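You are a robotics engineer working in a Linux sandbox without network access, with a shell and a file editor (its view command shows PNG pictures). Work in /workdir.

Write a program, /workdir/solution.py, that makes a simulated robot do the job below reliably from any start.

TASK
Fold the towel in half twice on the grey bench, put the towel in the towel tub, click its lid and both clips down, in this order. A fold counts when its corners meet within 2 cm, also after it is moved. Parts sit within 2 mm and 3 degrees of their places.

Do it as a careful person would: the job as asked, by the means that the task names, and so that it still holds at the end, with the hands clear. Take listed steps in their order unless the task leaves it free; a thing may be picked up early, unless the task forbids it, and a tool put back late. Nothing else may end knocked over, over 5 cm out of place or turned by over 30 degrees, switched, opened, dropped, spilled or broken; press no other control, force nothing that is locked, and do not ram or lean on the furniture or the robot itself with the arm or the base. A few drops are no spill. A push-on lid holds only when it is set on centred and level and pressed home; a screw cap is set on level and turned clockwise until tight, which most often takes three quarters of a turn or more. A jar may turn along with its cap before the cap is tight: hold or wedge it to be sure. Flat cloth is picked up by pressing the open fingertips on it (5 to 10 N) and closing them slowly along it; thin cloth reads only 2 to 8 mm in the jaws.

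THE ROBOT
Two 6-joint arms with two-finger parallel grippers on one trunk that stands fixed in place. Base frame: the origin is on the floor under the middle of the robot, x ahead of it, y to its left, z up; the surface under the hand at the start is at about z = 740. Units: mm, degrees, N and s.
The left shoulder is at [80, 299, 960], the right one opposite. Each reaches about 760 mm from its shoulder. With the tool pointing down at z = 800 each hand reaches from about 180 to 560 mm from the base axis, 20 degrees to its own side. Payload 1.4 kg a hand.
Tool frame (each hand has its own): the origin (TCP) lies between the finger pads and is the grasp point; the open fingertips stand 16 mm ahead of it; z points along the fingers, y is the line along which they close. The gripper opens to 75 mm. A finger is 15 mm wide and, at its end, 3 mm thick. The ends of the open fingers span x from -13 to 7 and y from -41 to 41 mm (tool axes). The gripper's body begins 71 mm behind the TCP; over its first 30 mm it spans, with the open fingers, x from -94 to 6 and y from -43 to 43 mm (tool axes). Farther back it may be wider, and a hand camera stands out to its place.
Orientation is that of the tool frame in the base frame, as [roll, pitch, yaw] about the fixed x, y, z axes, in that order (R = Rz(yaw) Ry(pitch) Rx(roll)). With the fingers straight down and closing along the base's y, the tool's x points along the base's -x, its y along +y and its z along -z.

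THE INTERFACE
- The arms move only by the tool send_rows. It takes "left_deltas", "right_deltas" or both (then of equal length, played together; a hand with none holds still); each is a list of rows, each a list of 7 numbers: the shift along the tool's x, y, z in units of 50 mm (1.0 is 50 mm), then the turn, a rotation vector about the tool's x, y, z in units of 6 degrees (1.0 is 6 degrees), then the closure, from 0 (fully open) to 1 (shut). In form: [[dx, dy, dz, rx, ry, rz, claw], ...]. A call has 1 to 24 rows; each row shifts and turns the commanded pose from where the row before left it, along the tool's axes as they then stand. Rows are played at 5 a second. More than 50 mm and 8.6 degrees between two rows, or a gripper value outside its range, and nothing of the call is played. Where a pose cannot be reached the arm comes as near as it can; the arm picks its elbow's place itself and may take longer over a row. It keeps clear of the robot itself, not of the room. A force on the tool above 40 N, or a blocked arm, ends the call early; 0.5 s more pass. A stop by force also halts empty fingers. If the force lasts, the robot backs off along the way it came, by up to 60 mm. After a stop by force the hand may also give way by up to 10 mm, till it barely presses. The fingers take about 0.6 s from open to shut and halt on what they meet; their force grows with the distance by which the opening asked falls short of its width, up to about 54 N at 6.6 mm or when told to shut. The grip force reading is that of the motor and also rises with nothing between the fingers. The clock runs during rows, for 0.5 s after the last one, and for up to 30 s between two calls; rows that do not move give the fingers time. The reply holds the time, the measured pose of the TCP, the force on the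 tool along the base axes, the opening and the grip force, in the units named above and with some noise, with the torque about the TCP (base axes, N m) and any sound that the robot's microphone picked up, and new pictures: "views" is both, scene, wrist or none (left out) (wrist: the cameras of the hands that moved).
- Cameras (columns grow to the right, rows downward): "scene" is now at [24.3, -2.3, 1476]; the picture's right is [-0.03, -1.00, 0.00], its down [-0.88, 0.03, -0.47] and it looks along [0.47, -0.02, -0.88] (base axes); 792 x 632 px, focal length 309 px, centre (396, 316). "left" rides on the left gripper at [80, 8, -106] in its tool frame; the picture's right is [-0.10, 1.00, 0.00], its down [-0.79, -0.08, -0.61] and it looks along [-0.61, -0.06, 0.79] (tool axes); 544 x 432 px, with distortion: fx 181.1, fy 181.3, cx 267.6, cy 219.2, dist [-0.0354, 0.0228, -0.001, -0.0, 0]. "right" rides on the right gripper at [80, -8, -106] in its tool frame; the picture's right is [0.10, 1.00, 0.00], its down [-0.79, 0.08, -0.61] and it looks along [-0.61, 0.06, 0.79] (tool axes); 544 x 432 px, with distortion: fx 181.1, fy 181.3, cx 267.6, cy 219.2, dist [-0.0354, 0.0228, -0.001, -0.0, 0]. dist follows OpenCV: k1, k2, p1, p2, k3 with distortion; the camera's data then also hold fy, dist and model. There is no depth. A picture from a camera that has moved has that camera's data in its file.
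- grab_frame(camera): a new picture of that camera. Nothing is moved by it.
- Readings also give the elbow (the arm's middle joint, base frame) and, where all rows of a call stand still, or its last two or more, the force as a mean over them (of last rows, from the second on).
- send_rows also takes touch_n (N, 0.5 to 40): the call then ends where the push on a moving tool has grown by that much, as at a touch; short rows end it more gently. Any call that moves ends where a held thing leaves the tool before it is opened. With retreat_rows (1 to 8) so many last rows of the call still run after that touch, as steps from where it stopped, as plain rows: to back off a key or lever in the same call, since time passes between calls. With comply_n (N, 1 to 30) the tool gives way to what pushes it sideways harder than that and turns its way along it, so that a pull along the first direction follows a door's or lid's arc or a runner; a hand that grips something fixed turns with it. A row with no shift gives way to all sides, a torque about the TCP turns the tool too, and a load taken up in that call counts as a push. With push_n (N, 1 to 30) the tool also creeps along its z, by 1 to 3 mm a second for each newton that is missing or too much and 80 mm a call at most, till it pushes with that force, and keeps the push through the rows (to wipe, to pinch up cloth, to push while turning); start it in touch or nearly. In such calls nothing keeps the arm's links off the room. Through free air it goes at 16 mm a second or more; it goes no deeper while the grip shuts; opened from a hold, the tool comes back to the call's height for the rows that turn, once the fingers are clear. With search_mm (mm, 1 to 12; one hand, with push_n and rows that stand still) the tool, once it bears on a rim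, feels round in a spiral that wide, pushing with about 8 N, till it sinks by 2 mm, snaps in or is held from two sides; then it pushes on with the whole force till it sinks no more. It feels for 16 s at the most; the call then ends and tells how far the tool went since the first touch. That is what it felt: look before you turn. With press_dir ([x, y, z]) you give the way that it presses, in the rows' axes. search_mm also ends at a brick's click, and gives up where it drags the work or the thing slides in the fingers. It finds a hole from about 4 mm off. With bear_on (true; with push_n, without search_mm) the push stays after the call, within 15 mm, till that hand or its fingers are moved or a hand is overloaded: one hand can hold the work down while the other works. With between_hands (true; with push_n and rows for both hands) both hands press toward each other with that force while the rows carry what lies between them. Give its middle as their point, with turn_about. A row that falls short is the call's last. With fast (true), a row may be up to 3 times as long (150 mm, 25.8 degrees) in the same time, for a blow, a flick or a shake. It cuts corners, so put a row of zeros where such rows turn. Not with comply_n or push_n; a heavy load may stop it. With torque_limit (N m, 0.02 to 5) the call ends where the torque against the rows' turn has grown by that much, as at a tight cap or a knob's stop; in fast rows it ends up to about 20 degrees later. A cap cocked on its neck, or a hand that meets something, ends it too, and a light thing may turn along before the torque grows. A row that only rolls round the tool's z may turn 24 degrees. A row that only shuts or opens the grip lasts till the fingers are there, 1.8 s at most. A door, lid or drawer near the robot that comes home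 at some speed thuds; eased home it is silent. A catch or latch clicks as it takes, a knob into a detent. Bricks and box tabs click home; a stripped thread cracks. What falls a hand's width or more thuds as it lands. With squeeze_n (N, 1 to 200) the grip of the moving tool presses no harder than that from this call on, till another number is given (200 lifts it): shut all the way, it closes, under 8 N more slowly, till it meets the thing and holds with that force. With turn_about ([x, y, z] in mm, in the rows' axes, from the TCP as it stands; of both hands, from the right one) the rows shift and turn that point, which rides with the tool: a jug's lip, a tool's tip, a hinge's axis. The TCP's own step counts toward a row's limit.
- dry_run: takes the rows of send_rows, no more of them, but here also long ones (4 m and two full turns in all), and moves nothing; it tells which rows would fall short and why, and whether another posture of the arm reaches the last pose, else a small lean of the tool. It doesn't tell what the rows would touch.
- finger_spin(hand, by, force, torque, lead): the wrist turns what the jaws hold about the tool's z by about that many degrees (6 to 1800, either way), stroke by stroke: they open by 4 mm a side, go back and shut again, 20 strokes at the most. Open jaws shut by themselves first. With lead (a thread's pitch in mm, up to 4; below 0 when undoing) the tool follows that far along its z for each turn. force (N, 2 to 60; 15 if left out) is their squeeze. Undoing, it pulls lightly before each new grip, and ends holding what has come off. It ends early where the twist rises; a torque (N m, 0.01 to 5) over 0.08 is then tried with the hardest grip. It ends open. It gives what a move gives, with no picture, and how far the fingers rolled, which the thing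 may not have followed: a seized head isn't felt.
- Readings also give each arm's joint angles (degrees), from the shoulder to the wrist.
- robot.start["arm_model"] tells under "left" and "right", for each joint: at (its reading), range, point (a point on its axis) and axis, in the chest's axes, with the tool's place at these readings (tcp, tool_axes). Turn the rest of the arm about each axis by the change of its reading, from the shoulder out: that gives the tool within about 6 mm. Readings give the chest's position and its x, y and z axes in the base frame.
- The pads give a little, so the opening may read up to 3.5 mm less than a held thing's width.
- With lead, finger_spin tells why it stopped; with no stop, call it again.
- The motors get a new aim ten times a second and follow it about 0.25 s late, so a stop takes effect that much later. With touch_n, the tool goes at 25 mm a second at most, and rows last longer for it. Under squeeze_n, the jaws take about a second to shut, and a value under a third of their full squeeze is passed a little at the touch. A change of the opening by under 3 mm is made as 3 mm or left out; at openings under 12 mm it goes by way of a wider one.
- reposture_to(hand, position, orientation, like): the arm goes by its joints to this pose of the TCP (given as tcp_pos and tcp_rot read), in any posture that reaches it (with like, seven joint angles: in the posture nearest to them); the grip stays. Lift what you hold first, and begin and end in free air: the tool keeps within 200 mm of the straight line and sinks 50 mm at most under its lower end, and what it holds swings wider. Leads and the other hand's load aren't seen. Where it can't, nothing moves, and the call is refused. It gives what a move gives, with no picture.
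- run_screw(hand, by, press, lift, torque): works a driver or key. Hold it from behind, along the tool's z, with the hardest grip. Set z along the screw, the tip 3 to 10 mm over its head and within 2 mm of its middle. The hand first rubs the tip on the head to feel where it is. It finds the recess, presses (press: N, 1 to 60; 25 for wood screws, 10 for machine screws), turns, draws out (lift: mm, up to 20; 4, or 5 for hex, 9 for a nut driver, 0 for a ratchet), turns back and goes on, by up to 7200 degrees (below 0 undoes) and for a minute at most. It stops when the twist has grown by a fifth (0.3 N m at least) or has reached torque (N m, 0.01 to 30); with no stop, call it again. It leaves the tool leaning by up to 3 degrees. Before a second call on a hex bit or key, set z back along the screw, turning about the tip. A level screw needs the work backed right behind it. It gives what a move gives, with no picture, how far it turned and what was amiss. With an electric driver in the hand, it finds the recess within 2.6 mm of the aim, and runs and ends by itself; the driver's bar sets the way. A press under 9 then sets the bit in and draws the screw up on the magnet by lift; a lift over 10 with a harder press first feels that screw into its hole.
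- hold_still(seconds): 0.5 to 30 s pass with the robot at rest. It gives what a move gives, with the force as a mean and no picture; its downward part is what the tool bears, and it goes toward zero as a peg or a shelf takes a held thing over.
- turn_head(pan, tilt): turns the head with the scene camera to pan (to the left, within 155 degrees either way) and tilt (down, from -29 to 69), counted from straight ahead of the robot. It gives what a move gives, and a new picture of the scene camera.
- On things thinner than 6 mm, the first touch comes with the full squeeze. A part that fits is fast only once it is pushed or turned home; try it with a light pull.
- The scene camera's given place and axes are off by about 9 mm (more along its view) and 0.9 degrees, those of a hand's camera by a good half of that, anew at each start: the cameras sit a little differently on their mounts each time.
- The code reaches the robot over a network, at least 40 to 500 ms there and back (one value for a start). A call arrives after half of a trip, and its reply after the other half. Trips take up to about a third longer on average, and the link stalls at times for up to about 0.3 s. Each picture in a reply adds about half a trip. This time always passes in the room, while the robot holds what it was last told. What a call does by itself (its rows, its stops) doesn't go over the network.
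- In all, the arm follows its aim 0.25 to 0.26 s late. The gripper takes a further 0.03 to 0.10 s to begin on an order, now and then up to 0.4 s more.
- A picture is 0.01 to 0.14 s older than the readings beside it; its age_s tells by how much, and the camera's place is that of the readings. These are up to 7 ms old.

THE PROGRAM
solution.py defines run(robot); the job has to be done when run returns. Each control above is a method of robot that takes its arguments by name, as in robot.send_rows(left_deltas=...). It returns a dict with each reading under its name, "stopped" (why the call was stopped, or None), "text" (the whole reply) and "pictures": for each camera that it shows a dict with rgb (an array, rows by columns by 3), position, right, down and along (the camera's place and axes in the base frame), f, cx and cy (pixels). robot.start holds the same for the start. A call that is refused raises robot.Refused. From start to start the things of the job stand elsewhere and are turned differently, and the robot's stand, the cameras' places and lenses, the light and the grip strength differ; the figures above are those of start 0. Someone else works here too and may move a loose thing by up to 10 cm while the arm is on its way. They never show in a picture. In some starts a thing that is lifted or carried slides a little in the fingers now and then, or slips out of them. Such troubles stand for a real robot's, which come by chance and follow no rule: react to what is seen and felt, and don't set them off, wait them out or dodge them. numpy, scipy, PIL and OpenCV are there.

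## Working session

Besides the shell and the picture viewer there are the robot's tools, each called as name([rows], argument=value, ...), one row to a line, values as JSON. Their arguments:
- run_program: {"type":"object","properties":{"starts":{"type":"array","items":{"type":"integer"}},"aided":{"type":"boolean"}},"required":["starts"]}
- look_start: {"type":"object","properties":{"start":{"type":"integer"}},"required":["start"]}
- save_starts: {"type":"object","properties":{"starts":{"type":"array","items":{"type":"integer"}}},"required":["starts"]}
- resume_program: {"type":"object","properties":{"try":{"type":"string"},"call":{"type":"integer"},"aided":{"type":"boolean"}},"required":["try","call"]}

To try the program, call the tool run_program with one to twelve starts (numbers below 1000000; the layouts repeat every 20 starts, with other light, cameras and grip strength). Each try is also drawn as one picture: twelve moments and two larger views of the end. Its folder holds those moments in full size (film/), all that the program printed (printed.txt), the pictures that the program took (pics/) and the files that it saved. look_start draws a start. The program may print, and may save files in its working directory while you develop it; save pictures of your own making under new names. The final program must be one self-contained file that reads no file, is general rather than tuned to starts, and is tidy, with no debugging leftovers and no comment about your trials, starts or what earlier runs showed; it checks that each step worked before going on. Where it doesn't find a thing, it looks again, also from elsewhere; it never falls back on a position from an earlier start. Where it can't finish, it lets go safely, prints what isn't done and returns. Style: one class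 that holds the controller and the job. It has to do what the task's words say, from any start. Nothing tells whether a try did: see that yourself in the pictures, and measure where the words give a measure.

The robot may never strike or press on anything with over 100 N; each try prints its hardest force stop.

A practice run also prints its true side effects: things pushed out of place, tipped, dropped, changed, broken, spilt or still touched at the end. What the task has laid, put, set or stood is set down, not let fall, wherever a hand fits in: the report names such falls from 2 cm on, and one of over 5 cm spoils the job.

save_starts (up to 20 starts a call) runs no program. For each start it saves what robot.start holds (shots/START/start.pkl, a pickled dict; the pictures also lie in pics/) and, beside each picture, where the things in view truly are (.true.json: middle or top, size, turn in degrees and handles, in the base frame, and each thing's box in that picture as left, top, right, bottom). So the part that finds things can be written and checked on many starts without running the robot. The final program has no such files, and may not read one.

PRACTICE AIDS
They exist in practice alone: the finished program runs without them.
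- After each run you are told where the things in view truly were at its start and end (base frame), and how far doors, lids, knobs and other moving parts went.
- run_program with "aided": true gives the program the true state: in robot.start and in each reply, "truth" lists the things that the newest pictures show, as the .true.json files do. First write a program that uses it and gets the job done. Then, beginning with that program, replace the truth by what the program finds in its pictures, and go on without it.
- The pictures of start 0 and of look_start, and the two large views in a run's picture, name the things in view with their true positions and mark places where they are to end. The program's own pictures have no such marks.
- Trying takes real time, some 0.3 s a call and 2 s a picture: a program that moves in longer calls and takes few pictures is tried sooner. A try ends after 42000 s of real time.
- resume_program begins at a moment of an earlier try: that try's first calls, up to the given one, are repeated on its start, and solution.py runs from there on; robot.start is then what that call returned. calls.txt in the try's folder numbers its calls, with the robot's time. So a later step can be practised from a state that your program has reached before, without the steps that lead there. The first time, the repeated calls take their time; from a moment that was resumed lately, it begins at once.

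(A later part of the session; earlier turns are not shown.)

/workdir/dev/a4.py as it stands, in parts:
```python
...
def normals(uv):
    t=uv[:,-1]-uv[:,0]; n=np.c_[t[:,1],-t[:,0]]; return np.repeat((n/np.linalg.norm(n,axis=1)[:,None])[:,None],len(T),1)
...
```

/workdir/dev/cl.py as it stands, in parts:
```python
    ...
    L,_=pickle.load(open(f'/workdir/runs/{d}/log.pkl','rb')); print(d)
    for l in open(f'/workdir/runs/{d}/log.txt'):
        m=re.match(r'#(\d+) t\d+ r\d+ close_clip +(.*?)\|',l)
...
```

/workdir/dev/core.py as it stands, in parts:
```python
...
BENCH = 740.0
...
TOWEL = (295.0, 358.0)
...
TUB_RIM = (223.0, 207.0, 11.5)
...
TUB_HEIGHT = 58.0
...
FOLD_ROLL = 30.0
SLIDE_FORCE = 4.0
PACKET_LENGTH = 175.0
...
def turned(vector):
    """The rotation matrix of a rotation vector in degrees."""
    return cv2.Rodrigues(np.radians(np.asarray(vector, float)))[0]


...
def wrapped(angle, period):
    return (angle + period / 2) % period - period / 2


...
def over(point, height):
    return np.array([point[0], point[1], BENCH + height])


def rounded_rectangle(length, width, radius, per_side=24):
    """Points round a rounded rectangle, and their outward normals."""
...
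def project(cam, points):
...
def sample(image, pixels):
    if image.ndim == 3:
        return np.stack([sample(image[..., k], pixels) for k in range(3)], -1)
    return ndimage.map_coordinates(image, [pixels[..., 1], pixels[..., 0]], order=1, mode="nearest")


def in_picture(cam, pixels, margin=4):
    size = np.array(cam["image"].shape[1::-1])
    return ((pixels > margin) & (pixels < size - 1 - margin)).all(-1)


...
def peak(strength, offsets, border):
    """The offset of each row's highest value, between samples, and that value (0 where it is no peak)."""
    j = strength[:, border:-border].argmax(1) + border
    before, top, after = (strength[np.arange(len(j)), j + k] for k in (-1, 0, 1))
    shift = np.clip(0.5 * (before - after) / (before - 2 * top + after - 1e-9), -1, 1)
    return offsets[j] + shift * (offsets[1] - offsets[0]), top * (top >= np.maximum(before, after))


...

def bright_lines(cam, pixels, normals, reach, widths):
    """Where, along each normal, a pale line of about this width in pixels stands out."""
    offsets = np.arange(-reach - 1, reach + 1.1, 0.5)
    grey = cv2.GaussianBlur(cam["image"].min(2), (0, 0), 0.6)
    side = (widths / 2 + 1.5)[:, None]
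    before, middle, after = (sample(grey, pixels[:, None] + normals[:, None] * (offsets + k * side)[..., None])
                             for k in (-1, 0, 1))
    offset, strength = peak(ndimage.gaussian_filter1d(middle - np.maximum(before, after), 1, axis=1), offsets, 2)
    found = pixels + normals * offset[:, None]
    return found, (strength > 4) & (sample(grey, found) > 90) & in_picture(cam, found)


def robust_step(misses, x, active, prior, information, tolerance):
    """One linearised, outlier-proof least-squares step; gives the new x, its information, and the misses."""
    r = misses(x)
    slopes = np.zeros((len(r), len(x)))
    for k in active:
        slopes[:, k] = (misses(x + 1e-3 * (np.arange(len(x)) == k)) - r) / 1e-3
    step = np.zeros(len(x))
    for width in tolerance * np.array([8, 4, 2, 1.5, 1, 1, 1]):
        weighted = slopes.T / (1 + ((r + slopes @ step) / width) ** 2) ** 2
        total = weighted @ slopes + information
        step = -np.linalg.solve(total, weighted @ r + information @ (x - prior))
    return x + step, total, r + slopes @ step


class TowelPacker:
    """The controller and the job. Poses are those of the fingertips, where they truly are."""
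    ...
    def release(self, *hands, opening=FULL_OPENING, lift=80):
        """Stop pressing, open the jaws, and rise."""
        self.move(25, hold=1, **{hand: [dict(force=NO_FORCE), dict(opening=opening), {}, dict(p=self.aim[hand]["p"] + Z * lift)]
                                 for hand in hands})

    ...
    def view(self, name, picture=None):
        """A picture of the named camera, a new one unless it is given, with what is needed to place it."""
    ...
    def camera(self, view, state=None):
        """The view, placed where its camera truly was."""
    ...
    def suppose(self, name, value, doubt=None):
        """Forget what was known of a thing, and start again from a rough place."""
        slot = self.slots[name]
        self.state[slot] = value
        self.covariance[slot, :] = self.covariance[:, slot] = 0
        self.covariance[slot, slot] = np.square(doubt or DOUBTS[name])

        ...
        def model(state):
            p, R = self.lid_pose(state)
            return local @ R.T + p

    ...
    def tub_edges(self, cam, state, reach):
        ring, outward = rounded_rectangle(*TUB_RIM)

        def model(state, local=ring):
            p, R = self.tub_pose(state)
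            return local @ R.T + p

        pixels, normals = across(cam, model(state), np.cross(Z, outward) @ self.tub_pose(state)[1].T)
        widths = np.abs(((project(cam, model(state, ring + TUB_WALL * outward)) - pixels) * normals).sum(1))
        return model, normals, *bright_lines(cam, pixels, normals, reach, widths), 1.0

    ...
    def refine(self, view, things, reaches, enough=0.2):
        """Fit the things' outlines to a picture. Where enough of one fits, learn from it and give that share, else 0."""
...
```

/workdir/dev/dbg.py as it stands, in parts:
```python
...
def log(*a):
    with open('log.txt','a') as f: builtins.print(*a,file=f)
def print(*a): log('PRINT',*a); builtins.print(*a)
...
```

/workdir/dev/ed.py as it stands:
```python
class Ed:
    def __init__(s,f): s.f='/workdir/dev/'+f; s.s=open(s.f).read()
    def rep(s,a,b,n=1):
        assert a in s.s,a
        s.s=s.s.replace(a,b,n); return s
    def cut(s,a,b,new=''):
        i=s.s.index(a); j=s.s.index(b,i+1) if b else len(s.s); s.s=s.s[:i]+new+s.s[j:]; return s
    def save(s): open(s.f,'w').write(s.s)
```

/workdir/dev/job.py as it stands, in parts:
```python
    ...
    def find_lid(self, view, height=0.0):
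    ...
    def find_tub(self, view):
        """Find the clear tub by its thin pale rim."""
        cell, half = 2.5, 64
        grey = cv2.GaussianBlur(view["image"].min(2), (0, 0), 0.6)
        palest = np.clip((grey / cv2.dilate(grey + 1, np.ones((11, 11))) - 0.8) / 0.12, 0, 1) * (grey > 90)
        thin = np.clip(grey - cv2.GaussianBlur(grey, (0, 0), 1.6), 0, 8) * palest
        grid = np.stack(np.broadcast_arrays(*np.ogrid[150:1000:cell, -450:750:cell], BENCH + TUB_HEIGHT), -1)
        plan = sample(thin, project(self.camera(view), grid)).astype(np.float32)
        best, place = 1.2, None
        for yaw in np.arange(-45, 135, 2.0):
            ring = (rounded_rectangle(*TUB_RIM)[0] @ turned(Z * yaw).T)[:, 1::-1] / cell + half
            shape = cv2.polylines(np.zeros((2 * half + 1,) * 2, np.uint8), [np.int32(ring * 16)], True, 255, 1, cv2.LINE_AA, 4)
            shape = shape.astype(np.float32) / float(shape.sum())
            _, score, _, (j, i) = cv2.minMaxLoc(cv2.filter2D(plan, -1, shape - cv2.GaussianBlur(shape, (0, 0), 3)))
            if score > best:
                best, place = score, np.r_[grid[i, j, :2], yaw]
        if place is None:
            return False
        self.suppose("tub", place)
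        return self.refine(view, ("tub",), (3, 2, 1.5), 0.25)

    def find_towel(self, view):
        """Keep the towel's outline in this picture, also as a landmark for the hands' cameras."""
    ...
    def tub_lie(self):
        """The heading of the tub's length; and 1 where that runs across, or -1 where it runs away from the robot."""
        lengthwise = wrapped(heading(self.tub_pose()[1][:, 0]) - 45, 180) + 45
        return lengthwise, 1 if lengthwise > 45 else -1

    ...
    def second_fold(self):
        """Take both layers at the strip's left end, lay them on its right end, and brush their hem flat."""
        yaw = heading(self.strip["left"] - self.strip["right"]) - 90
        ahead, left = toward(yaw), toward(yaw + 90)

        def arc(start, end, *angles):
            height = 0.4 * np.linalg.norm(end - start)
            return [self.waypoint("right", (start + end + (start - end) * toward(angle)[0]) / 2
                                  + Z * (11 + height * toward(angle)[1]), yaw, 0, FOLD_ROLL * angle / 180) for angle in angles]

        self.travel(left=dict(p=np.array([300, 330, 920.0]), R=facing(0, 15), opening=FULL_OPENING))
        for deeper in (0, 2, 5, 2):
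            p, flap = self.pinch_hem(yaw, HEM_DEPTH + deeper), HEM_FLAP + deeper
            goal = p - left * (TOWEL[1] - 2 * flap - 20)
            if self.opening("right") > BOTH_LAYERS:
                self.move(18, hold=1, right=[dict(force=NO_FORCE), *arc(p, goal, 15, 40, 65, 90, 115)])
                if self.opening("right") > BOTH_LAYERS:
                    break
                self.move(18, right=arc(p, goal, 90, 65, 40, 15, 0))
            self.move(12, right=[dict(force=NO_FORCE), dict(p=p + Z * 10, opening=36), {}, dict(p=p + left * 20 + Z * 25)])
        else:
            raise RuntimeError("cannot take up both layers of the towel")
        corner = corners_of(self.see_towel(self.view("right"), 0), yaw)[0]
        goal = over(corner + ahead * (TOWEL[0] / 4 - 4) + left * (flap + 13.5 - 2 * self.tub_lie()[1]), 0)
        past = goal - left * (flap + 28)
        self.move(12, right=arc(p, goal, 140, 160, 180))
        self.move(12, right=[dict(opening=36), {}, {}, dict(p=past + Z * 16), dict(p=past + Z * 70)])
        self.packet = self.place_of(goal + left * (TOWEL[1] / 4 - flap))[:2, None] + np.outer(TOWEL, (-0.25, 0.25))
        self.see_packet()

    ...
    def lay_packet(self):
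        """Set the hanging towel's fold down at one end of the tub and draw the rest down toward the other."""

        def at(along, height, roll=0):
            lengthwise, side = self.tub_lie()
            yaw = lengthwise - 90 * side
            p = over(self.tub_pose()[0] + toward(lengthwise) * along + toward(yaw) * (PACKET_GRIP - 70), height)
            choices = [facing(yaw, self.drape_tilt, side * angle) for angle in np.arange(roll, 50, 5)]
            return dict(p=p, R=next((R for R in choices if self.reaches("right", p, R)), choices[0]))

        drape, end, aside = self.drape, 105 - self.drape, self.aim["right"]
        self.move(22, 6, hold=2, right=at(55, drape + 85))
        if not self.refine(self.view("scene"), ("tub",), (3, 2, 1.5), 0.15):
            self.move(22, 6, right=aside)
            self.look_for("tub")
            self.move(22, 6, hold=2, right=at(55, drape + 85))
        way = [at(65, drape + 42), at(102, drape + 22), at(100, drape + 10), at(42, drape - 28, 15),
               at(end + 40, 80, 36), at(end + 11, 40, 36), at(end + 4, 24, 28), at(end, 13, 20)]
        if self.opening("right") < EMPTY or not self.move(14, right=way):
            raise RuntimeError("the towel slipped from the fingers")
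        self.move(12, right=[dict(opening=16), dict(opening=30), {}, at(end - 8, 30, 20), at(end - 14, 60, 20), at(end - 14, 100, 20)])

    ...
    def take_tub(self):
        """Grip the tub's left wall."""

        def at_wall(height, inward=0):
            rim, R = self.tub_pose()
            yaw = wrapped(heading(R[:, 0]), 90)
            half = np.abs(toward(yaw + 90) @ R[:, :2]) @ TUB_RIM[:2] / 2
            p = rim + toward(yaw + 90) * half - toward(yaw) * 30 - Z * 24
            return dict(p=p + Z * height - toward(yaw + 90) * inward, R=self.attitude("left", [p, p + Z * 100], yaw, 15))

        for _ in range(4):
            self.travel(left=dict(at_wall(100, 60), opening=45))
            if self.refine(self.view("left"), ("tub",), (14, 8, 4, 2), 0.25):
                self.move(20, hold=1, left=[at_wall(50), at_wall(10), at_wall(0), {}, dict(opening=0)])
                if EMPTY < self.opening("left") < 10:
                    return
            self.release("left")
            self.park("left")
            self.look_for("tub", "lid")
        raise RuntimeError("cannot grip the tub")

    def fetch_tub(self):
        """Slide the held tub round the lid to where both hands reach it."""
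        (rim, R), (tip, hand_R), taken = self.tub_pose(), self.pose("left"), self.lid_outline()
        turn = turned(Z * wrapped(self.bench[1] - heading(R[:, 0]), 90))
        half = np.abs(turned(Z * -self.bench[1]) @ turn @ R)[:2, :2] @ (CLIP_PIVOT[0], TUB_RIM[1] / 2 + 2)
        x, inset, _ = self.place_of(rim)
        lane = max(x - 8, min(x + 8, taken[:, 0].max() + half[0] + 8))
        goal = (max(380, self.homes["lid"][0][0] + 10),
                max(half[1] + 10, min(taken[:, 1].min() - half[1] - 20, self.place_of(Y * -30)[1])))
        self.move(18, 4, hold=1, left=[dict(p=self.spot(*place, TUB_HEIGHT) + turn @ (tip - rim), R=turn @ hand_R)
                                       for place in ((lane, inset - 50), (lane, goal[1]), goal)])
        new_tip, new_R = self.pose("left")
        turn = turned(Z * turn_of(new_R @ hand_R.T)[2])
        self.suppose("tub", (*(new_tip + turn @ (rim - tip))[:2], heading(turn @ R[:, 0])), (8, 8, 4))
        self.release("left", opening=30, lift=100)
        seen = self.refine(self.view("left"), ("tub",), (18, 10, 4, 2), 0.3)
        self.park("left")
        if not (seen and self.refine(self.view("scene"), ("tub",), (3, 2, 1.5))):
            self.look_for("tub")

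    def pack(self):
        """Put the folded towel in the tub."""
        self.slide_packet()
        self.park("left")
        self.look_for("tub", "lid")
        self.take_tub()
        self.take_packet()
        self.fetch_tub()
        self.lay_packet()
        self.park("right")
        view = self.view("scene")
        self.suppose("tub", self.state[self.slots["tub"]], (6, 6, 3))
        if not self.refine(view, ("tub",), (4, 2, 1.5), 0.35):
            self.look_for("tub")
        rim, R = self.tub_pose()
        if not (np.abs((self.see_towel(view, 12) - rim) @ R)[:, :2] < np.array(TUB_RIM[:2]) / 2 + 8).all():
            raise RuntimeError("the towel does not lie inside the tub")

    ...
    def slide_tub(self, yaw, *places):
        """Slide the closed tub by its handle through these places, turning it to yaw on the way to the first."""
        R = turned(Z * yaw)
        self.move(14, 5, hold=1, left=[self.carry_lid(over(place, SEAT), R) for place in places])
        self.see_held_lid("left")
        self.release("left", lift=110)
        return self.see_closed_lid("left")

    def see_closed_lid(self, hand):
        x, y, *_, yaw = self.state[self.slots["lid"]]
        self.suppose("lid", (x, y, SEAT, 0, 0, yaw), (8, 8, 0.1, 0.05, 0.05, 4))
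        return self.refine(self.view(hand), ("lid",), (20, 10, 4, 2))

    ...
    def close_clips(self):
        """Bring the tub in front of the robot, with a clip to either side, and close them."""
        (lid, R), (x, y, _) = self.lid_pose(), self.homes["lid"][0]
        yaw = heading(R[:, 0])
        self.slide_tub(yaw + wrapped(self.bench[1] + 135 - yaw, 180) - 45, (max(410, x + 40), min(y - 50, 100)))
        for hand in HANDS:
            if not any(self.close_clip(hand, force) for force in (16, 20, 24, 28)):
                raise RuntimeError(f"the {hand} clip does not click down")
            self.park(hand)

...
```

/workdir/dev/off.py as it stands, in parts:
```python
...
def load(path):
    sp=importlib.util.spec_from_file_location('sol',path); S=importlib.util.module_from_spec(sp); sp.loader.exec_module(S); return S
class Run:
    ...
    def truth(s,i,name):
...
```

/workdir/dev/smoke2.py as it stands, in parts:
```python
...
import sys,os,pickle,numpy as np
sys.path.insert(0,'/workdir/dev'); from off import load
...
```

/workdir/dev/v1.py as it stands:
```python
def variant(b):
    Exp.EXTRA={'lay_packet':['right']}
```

View /workdir/pics/z.png

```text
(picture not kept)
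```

```bash
cd /workdir/dev; cat off.py; cat > g1.py <<'E'
import pickle,sys,glob,numpy as np
src=open('core.py').read()+open('job.py').read(); exec(src)
from PIL import Image,ImageDraw
class R: pass
L=pickle.load(open('/workdir/runs/028_start93/log.pkl','rb'))[0]
r=R(); r.start=L[0][2]; s=TowelPacker(r)
pic=[x['pictures']['scene'] for n,k,x in L if n=='grab_frame'][0]
v=s.view('scene',pic); print(s.find_lid(v),s.find_tub(v))
print(s.refine(v,('tub',),(3,2,1.5),0.0),s.state[s.slots['tub']])
cam=s.camera(v); model,normals,found,good,_=s.tub_edges(cam,s.state,1.5); P=project(cam,model(s.state)); print(good.mean())
k=8; im=Image.fromarray(np.uint8(pic['rgb'])).crop((275,195,395,295)).resize((120*k,100*k),Image.NEAREST); d=ImageDraw.Draw(im)
for p,f,g in zip(P,found,good):
    for q,c in((p,'blue'),(f,'green' if g else 'red')):
        x,y=(q+.5-(275,195))*k; d.ellipse((x-2,y-2,x+2,y+2),fill=c)
im.save('/workdir/pics/z.png')
g=v['image'].min(2); print(g[200:216,345].round(),g[258:272,305].round(),g[230,292:306].round(),g[245,358:372].round())
E
python3 g1.py; grep -h -m1 "refine (scene (tub)" ../runs/0{18,19,20,25,26,27,28}_start*/log.txt | sed -E 's/.*tub\) ([0-9.]+)\).*/\1/' | sort | tr '\n' ' '
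```

```text
import pickle,numpy as np,sys,importlib.util
np.set_printoptions(precision=1,suppress=True,linewidth=200)
def load(path):
    sp=importlib.util.spec_from_file_location('sol',path); S=importlib.util.module_from_spec(sp); sp.loader.exec_module(S); return S
class Run:
    def __init__(s,S,d):
        s.L,s.snaps=pickle.load(open(f'/workdir/runs/{d}/log.pkl','rb')); s.start=s.L[0][2]; s.Refused=Exception; s.b=S.TowelPacker(s)
    def at(s,i):
        s.b.reply=next(r for n,_,r in s.L[i::-1] if n!='grab_frame')
    def view(s,i,name=None):
        s.at(i); P=s.L[i][2]['pictures']; name=name or list(P)[0]; return s.b.view(name,P[name])
    def truth(s,i,name):
        return next(x for _,_,r in s.L[i::-1] for x in r.get('truth') or [] if x['name']==name)
    def corners(s,i): return np.array(s.truth(i,'towel')['own_corners'])
0.8214285714285714 0
0.14285714285714285 [657.83454299 336.04530857  -6.93792388]
0.20535714285714285
[158. 155. 157. 157. 154. 153. 149. 149. 146. 125. 209. 191. 197. 196.
 195. 199.] [209. 208. 206. 209. 209. 163. 156. 143. 159. 117. 118. 108. 104. 105.] [203. 204. 204. 200. 209. 209. 133. 145. 148. 145. 145. 138. 145. 136.] [209. 209. 209. 208. 209. 209. 131. 129. 128. 119. 120. 122. 134.  94.]
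0 0 0.26 0.28 0.29 0.35 0.35 0.37 0.42 0.43 0.43 0.44 0.45 0.46 0.46 0.46 0.46 0.46 0.47 0.47 0.48 0.48 0.50 0.50 0.50 0.51 0.52 0.52 0.53 0.53 0.53 0.54 0.54 0.54 0.54 0.56 0.56 0.56 0.56 0.57 0.57 0.59 0.59 0.61 0.62 0.62 0.62 0.62 0.62 0.63 0.63 0.64 0.64 0.64 0.65 0.66 0.66 0.67 0.67 0.67 0.67 0.68 0.69 0.70 0.70 0.71 0.71 0.71 0.72 0.72 0.75 0.78 0.78 0.79 0.79 0.80 0.81 0.84 
```

View /workdir/pics/z.png

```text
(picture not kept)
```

```bash
cd /workdir/dev; cat > g2.py <<'E'
import re,glob,collections,numpy as np,sys
D=collections.defaultdict(list)
for b in sys.argv[1:]:
  for d in sorted(glob.glob(f'/workdir/runs/{b}_start*')):
    prev=['','']
    for l in open(d+'/log.txt'):
        if l.startswith('#'):
            n=l.split()[3]
            if n not in('park','release'): prev=[n,'']
            else: prev[1]=n
        m=re.match(r' +refine \((\w+) \(([a-z ]+)\) ([0-9.]+)\)',l)
        if m: D[(*prev,m[1],m[2])].append((float(m[3]),d.split('/')[-1].replace('_start','/')[1:]))
for k,v in D.items():
    v.sort(); print(' '.join(k),len(v),'med %.2f'%np.median([x[0] for x in v]),' '.join('%.2f@%s'%x for x in v[:5]))
E
python3 g2.py 018 019 020 025 026 027 028
```

```text
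 park scene lid 78 med 0.82 0.54@20/42 0.54@26/62 0.54@27/2 0.54@28/82 0.56@18/22
 park scene tub 83 med 0.56 0.00@28/78 0.00@28/93 0.00@28/93 0.00@28/93 0.00@28/93
 park left lid towel 77 med 0.76 0.60@25/72 0.61@25/63 0.61@26/60 0.62@18/23 0.62@19/23
 park right lid towel 77 med 0.87 0.75@28/78 0.77@19/38 0.78@19/37 0.78@20/50 0.78@20/58
hover  left towel 77 med 0.51 0.39@25/75 0.43@28/97 0.45@19/35 0.46@18/28 0.46@25/67
hover  right towel 77 med 0.51 0.39@26/76 0.40@19/31 0.45@18/35 0.45@18/39 0.45@19/35
see_packet park scene tub 70 med 0.56 0.26@28/85 0.29@26/65 0.31@20/49 0.34@28/78 0.38@18/25
see_packet park scene lid 70 med 0.82 0.54@18/22 0.54@20/42 0.54@26/62 0.54@27/2 0.54@28/82
take_tub  left tub 76 med 0.63 0.00@26/64 0.38@19/38 0.39@28/85 0.43@28/78 0.46@18/25
fetch_tub release left tub 70 med 0.62 0.00@28/85 0.32@19/38 0.37@28/78 0.38@20/58 0.38@25/69
fetch_tub park scene tub 70 med 0.86 0.46@20/58 0.50@19/38 0.50@28/78 0.63@20/49 0.68@20/41
lay_packet park scene tub 69 med 0.89 0.71@18/23 0.71@19/35 0.71@20/55 0.74@25/68 0.76@18/33
take_handle  left lid 231 med 0.53 0.32@19/32 0.32@20/42 0.33@28/90 0.34@19/21 0.34@28/78
set_lid park scene lid 4 med 0.82 0.54@18/22 0.82@18/25 0.82@19/39 0.82@19/39
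set_lid park scene tub 4 med 0.94 0.92@18/25 0.94@19/39 0.94@19/39 0.96@18/22
set_lid  left lid 165 med 0.50 0.40@19/38 0.40@25/63 0.41@19/21 0.41@19/21 0.41@25/63
set_lid  scene lid 165 med 0.46 0.19@18/23 0.19@19/23 0.21@20/43 0.24@20/43 0.27@18/30
slide_tub  left lid 108 med 0.50 0.31@20/42 0.32@19/32 0.33@28/90 0.33@28/97 0.34@19/21
slide_tub release left lid 108 med 0.58 0.00@18/29 0.00@18/36 0.00@19/23 0.00@20/43 0.00@25/63
close_clip  left lid 69 med 0.54 0.49@18/36 0.49@18/39 0.50@25/63 0.50@25/68 0.50@28/80
take_tub park scene tub 6 med 0.56 0.30@18/29 0.35@18/33 0.54@18/23 0.59@20/47 0.62@26/64
take_tub park scene lid 6 med 0.81 0.54@26/62 0.74@20/47 0.81@18/29 0.82@26/64 0.83@18/23
take_handle park scene lid 7 med 0.87 0.79@28/82 0.81@18/28 0.83@25/68 0.87@28/97 0.88@20/58
take_handle park scene tub 2 med 0.86 0.76@25/68 0.97@18/28
lay_packet  scene tub 59 med 0.66 0.48@20/49 0.48@20/52 0.49@19/23 0.50@20/58 0.53@28/79
close_clip  right lid 44 med 0.54 0.46@19/35 0.47@20/55 0.50@19/24 0.50@20/58 0.50@25/75
```

```bash
cd /workdir/dev; python3 - <<'E'
from ed import Ed
e=Ed('core.py')
e.cut('def bright_lines','\n\ndef robust_step','''def pale_rims(cam, pixels, normals, reach, widths):
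    """Where, along each normal, a pale line of about this width in pixels stands out.

    Close by, one of its edges will do, since it merges with a brightly lit floor or bench behind it."""
    offsets = np.arange(-reach - 2, reach + 2.1, 0.5)
    grey = cv2.GaussianBlur(cam["image"].min(2), (0, 0), 0.6)

    def shades(offsets):
        return [sample(grey, pixels[:, None] + normals[:, None] * (offsets + k * (widths[:, None] / 2 + 1.5))[..., None])
                for k in (-1, 0, 1)]

    before, middle, after = shades(offsets)
    line, strength = peak(ndimage.gaussian_filter1d(middle - np.maximum(before, after), 1, axis=1), offsets, 4)
    merged = np.maximum(before, after) > 0.9 * np.median(middle.max(1))
    edge, slope = peak(np.abs(ndimage.gaussian_filter1d(middle, 1, axis=1, order=1)) * merged, offsets, 2)
    before, _, after = shades(edge[:, None])
    found = pixels + normals * np.where(strength > 4, line, edge + np.sign(after - before)[:, 0] * (widths / 2 + EB))[:, None]
    return found, ((strength > 4) | (slope > 3) & (reach < 5)) & (sample(grey, found) > 90) & in_picture(cam, found)
''')
e.rep('*bright_lines(','*pale_rims(')
e.save()
E
cat > g3.py <<'E'
# collect scene pictures for the tub finder
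import pickle,glob,numpy as np,re
out=[]
for b in '018 019 020 025 026 027 028'.split():
  for d in sorted(glob.glob(f'/workdir/runs/{b}_start*')):
    L=pickle.load(open(d+'/log.pkl','rb'))[0]; s=int(d.split('start')[1])
    if s in [o[0] for o in out]: continue
    r=next(x for n,k,x in L if n=='grab_frame'); T={x['name']:x for x in r['truth']}
    st={k:v for k,v in L[0][2].items() if k!='pictures'}
    out.append((s,st,r['pictures']['scene'],np.r_[T['towel tub']['centre'][:2],T['towel tub']['yaw']],np.r_[T['blue tub lid']['centre'][:2],T['blue tub lid']['yaw']]))
pickle.dump(out,open('scenes.pkl','wb')); print(len(out))
E
python3 g3.py
cat > g4.py <<'E'
import pickle,sys,numpy as np
exec(open('core.py').read()+open('job.py').read()); cv2.setNumThreads(1)
EB=float(sys.argv[1]); np.set_printoptions(precision=1,suppress=True,linewidth=200)
class R: pass
for gain in map(float,sys.argv[2:]):
  S=[];E=[]
  for n,st,pic,tub,lid in pickle.load(open('scenes.pkl','rb')):
    r=R(); r.start=st; s=TowelPacker(r)
    v=s.view('scene',{**pic,'rgb':np.uint8(np.clip(pic['rgb']*gain,0,255))}); a=s.find_lid(v); b=s.find_tub(v); t=s.find_towel(v)
    l=s.state[s.slots['lid']][[0,1,5]]; e=s.state[s.slots['tub']]-tub-(l-lid); e[2]=wrapped(e[2],180)
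    if not(a and b and t) or np.abs(e).max()>15: print('BAD',n,a,b,t,e)
    else: S.append((round(b,2),n)); E.append(e)
  print(gain,'share',np.median([x[0] for x in S]),[(float(a),b) for a,b in sorted(S)[:6]],'err',np.mean(E,0),np.std(E,0))
E
(python3 g4.py 0.2 1.0 0.8 > /tmp/o1 &  python3 g4.py 0.2 1.12 1.25 > /tmp/o2; wait); cat /tmp/o1 /tmp/o2
```

```text
74
1.0 share 0.87 [(0.67, 51), (0.72, 57), (0.76, 33), (0.77, 50), (0.78, 2), (0.78, 10)] err [0.6 1.4 0.2] [0.7 2.6 0.4]
0.8 share 0.87 [(0.66, 51), (0.7, 57), (0.77, 23), (0.77, 33), (0.77, 50), (0.77, 72)] err [0.6 1.4 0.3] [0.7 2.6 0.4]
BAD 93 0.8125 0.6696428571428571 True [ -2.5 -47.2   0.6]
1.12 share 0.88 [(0.61, 51), (0.74, 33), (0.75, 57), (0.77, 50), (0.78, 2), (0.78, 10)] err [0.6 1.4 0.2] [0.7 2.6 0.4]
BAD 93 0.8214285714285714 0.5089285714285714 True [-279.2  -40.4    4.9]
1.25 share 0.86 [(0.62, 51), (0.75, 29), (0.75, 38), (0.76, 10), (0.76, 50), (0.77, 23)] err [0.5 1.1 0.2] [0.7 2.7 0.4]
```

```bash
cd /workdir/dev; cat > g5.py <<'E'
# margin of the coarse tub search
import pickle,sys,numpy as np
exec(open('core.py').read()+open('job.py').read()); cv2.setNumThreads(1)
EB=.2; np.set_printoptions(precision=2,suppress=True,linewidth=200)
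class R: pass
cell,half=2.5,64; K=[]
for yaw in np.arange(-45,135,2.0):
    ring=(rounded_rectangle(*TUB_RIM)[0]@turned(Z*yaw).T)[:,1::-1]/cell+half
    sh=cv2.polylines(np.zeros((2*half+1,)*2,np.uint8),[np.int32(ring*16)],True,255,1,cv2.LINE_AA,4); sh=sh.astype(np.float32)/float(sh.sum()); K.append((yaw,sh-cv2.GaussianBlur(sh,(0,0),3)))
grid=np.stack(np.broadcast_arrays(*np.ogrid[150:1000:cell,-450:750:cell],BENCH+TUB_HEIGHT),-1)
gain=float(sys.argv[1]); out={}
for n,st,pic,tub,lid in pickle.load(open('scenes.pkl','rb')):
    r=R(); r.start=st; s=TowelPacker(r)
    v=s.view('scene',{**pic,'rgb':np.uint8(np.clip(pic['rgb']*gain,0,255))}); s.find_lid(v); true=tub+s.state[s.slots['lid']][[0,1,5]]-lid
    grey=cv2.GaussianBlur(v['image'].min(2),(0,0),0.6)
    palest=np.clip((grey/cv2.dilate(grey+1,np.ones((11,11)))-0.8)/0.12,0,1)*(grey>90)
    thin=np.clip(grey-cv2.GaussianBlur(grey,(0,0),1.6),0,8)*palest
    P,Q=project(s.camera(v),grid),project(s.camera(v),grid-Z*20)
    T=sample(thin,P); drop=1-sample(grey,Q)/(sample(grey,P)+1)
    for name,plan in dict(old=T,mul=T*np.clip(.3+drop*7,0,1),mul2=T*np.clip(.5+drop*10,0,1)).items():
        good=bad=0
        for yaw,k in K:
            sc=cv2.filter2D(plan.astype(np.float32),-1,k)
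            if abs(wrapped(yaw-true[2],180))<7:
                near=np.linalg.norm(grid[...,:2]-true[:2],axis=-1)<14; good=max(good,sc[near].max()); sc[near]=0
            bad=max(bad,sc.max())
        out.setdefault(name,[]).append((good/bad,good,n))
for k,v in out.items():
    v=np.array(sorted(v)); print(gain,k,'ratio med %.2f'%np.median(v[:,0]),v[:5,0],v[:5,2],'good min %.2f med %.2f'%(v[:,1].min(),np.median(v[:,1])))
E
(python3 g5.py 1.0 > /tmp/o1 &  python3 g5.py 1.18 > /tmp/o2; wait); cat /tmp/o1 /tmp/o2
```

```text
1.0 old ratio med 1.49 [1.16 1.23 1.24 1.3  1.3 ] [93. 97. 13. 33. 73.] good min 2.29 med 3.05
1.0 mul ratio med 1.59 [1.1  1.24 1.31 1.32 1.33] [ 2. 50. 38. 96. 35.] good min 1.88 med 2.75
1.0 mul2 ratio med 1.64 [1.24 1.3  1.32 1.36 1.36] [ 2.  4. 50. 97. 24.] good min 2.14 med 2.91
1.18 old ratio med 1.49 [0.89 1.22 1.26 1.27 1.3 ] [93. 33. 27. 97. 35.] good min 2.20 med 3.09
1.18 mul ratio med 1.58 [1.07 1.09 1.21 1.26 1.27] [93.  2. 78. 27. 50.] good min 1.83 med 2.74
1.18 mul2 ratio med 1.62 [1.21 1.22 1.35 1.36 1.37] [93.  2. 50. 78.  4.] good min 2.04 med 2.93
```

```bash
cd /workdir/dev; python3 - <<'E'
from ed import Ed
Ed('core.py').rep('(widths / 2 + EB)','(widths / 2 + 0.2)').save()
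e=Ed('job.py')
e.rep('''"""Find the clear tub by its thin pale rim."""''','''"""Find the white tub by its thin pale rim, with a darker wall below it."""''')
e.rep('''        plan = sample(thin, project(self.camera(view), grid)).astype(np.float32)
''','''        rim, wall = project(self.camera(view), [grid, grid - Z * 20])
        darker = 1 - sample(grey, wall) / (sample(grey, rim) + 1)
        plan = np.float32(sample(thin, rim) * np.clip(0.5 + 10 * darker, 0, 1))
''')
e.rep('(3, 2, 1.5), 0.25)','(3, 2, 1.5), 0.45)')
e.save()
E
cat core_028.py job_028.py > /tmp/old.py; cat core.py job.py > /tmp/new.py
cat > g6.py <<'E'
from off import *
import re,glob,collections,cv2
cv2.setNumThreads(1)
M={'old':load('/tmp/old.py'),'new':load('/tmp/new.py')}; D=collections.defaultdict(list)
for b in sys.argv[1:]:
  for d in sorted(glob.glob(f'/workdir/runs/{b}_start*')):
    d=d.split('/')[-1]; lines=open(f'/workdir/runs/{d}/log.txt').read().split('\n'); R={k:Run(S,d) for k,S in M.items()}; main=''
    for a,l in zip(lines,lines[1:]):
        if not a.startswith('#'): continue
        n=a.split()[3]; i=int(a.split()[0][1:])
        if n not in('park','release'): main=n
        m=re.match(r' +refine \((\w+) \(tub\)',l)
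        reaches={('take_tub','take_tub'):(14,8,4,2),('fetch_tub','release'):(18,10,4,2),('fetch_tub','park'):(3,2,1.5),('lay_packet','lay_packet'):(3,2,1.5),('lay_packet','park'):(4,2,1.5)}.get((main,n))
        if not m or not reaches: continue
        o=[]
        for k,r in R.items():
            r.b.__dict__.update(pickle.loads(r.snaps[i])); v=r.view(next(j for j in range(i,i+4) if m[1] in (r.L[j][2].get('pictures') or {})),m[1]); s=r.b
            if (main,n)==('lay_packet','park'): s.suppose('tub',s.state[s.slots['tub']],(6,6,3))
            sh=s.refine(v,('tub',),reaches,0); t=r.truth(i+1,'towel tub'); e=s.state[s.slots['tub']]-[*t['centre'][:2],t['yaw']]; e[2]=(e[2]+90)%180-90; o+= [sh,*e]
        D[main,n].append(o)
        if np.abs(np.subtract(o[1:4],o[5:8])).max()>2: print(d,main,n,np.array(o))
np.set_printoptions(precision=2)
for k,v in D.items():
    v=np.array(v); print(k,'old',np.sort(v[:,0])[:2],'new',np.sort(v[:,4])[:2],'diff',(v[:,5:]-v[:,1:4]).mean(0),(v[:,5:]-v[:,1:4]).std(0))
E
(python3 g6.py 025 026 > /tmp/o1 2>&1 &  python3 g6.py 028 020 > /tmp/o2 2>&1; wait); cat /tmp/o1 /tmp/o2
```

```text
Traceback (most recent call last):
  File "/workdir/dev/g6.py", line 19, in <module>
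    sh=s.refine(v,('tub',),reaches,0); t=r.truth(i+1,'towel tub'); e=s.state[s.slots['tub']]-[*t['centre'][:2],t['yaw']]; e[2]=(e[2]+90)%180-90; o+= [sh,*e]
                                                                                               ~^^^^^^^^^^
KeyError: 'centre'
Traceback (most recent call last):
  File "/workdir/dev/g6.py", line 19, in <module>
    sh=s.refine(v,('tub',),reaches,0); t=r.truth(i+1,'towel tub'); e=s.state[s.slots['tub']]-[*t['centre'][:2],t['yaw']]; e[2]=(e[2]+90)%180-90; o+= [sh,*e]
                                                                                               ~^^^^^^^^^^
KeyError: 'centre'
```

```bash
cd /workdir/dev; sed -i "s/if x\['name'\]==name)/if x['name']==name and 'centre' in x)/" off.py; (python3 g6.py 025 026 > /tmp/o1 2>&1 &  python3 g6.py 028 020 > /tmp/o2 2>&1; wait); cat /tmp/o1 /tmp/o2
```

```text
025_start69 take_tub take_tub [ 0.5 -5.1 22.8  1.2  0.7 -8.  24.1  1.5]
('take_tub', 'take_tub') old [0.13 0.46] new [0.13 0.66] diff [-0.26  0.08  0.04] [0.87 0.47 0.08]
('fetch_tub', 'release') old [0.38 0.53] new [0.55 0.61] diff [ 0.01  0.23 -0.03] [0.45 0.37 0.07]
('fetch_tub', 'park') old [0.71 0.72] new [0.88 0.9 ] diff [-0.16 -0.07 -0.02] [0.14 0.06 0.02]
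('lay_packet', 'lay_packet') old [0.54 0.54] new [0.62 0.66] diff [-0.05 -0.02 -0.02] [0.05 0.04 0.01]
('lay_packet', 'park') old [0.74 0.76] new [0.83 0.84] diff [ 0.06 -0.03 -0.05] [0.05 0.04 0.05]
028_start85 fetch_tub release [ 0.3  6.5 -2.   0.2  0.5  4.7  0.8 -0.1]
020_start49 take_tub take_tub [ 0.6 -6.4 25.5  1.1  0.8 -8.6 25.8  1.5]
020_start51 take_tub take_tub [ 0.5  0.9 12.8  0.3  0.8 -1.2 13.6  0.5]
('take_tub', 'take_tub') old [0.39 0.43] new [0.55 0.63] diff [-0.3   0.06  0.02] [0.69 0.32 0.09]
('fetch_tub', 'release') old [0.27 0.37] new [0.46 0.49] diff [ 0.06  0.25 -0.07] [0.66 0.59 0.09]
('fetch_tub', 'park') old [0.46 0.5 ] new [0.62 0.71] diff [-0.21 -0.08 -0.03] [0.25 0.1  0.05]
('lay_packet', 'lay_packet') old [0.48 0.48] new [0.54 0.58] diff [-0.05 -0.03 -0.01] [0.07 0.03 0.02]
('lay_packet', 'park') old [0.71 0.77] new [0.8  0.84] diff [ 0.05 -0.02 -0.04] [0.04 0.03 0.04]
```

```bash
cd /workdir/dev; python3 - <<'E'
from ed import Ed
e=Ed('job.py')
e.rep('(14, 8, 4, 2), 0.25)','(14, 8, 4, 2), 0.35)')
e.rep('("tub",), (3, 2, 1.5), 0.15)','("tub",), (3, 2, 1.5), 0.35)')
e.rep('(4, 2, 1.5), 0.35)','(4, 2, 1.5), 0.55)')
e.rep('("tub",), (3, 2, 1.5))):','("tub",), (3, 2, 1.5), 0.35)):')
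e.rep('''        goal = over(corner + ahead * (TOWEL[0] / 4 - 4) + left * (flap + 13.5 - 2 * self.tub_lie()[1]), 0)
''','''        creep = self.tub_lie()[1] * np.dot(LAYER_CREEP, (ahead, left))
        goal = over(corner + ahead * (TOWEL[0] / 4 - 2.5) + left * (flap + 13.5) - creep, 0)
''')
e.rep('''        self.release("left", lift=110)
        return self.see_closed_lid("left")
''','''        self.release("left", lift=110)
''')
e.rep('''min(y - 50, 100)))
''','''min(y - 50, 100)))
        self.see_closed_lid("left")
''')
e.save()
Ed('core.py').rep('SLIDE_FORCE = 4.0','LAYER_CREEP = (1.3, 3.5)  # how the upper half shifts on the lower as the towel is laid in the tub\nSLIDE_FORCE = 4.0').save()
E
sh mk.sh v1.py; python3 smoke2.py | tail -1; python3 mock.py 0 15 2>&1 | cut -c1-100; python3 g4.py 0 1.15;  cp core.py core_029.py; cp job.py job_029.py
```

```text
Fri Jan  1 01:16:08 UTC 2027
smoke ok up to call 9
0 t221 home [-11.   0.] 0 ['lay_packet: T*[380. -65.] tilt 15/14', 'set_lid: lid [  0.  -0. -51.] 0'
15 t244 home [-11.   0.] -0 ['second_fold: jump left [503.6   5.7 887.8] [ -1.3 -16.7  30.6 -14.5   
1.15 share 0.87 [(0.64, 51), (0.74, 33), (0.74, 57), (0.78, 10), (0.78, 23), (0.78, 64)] err [0.6 1.3 0.2] [0.7 2.7 0.4]
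```

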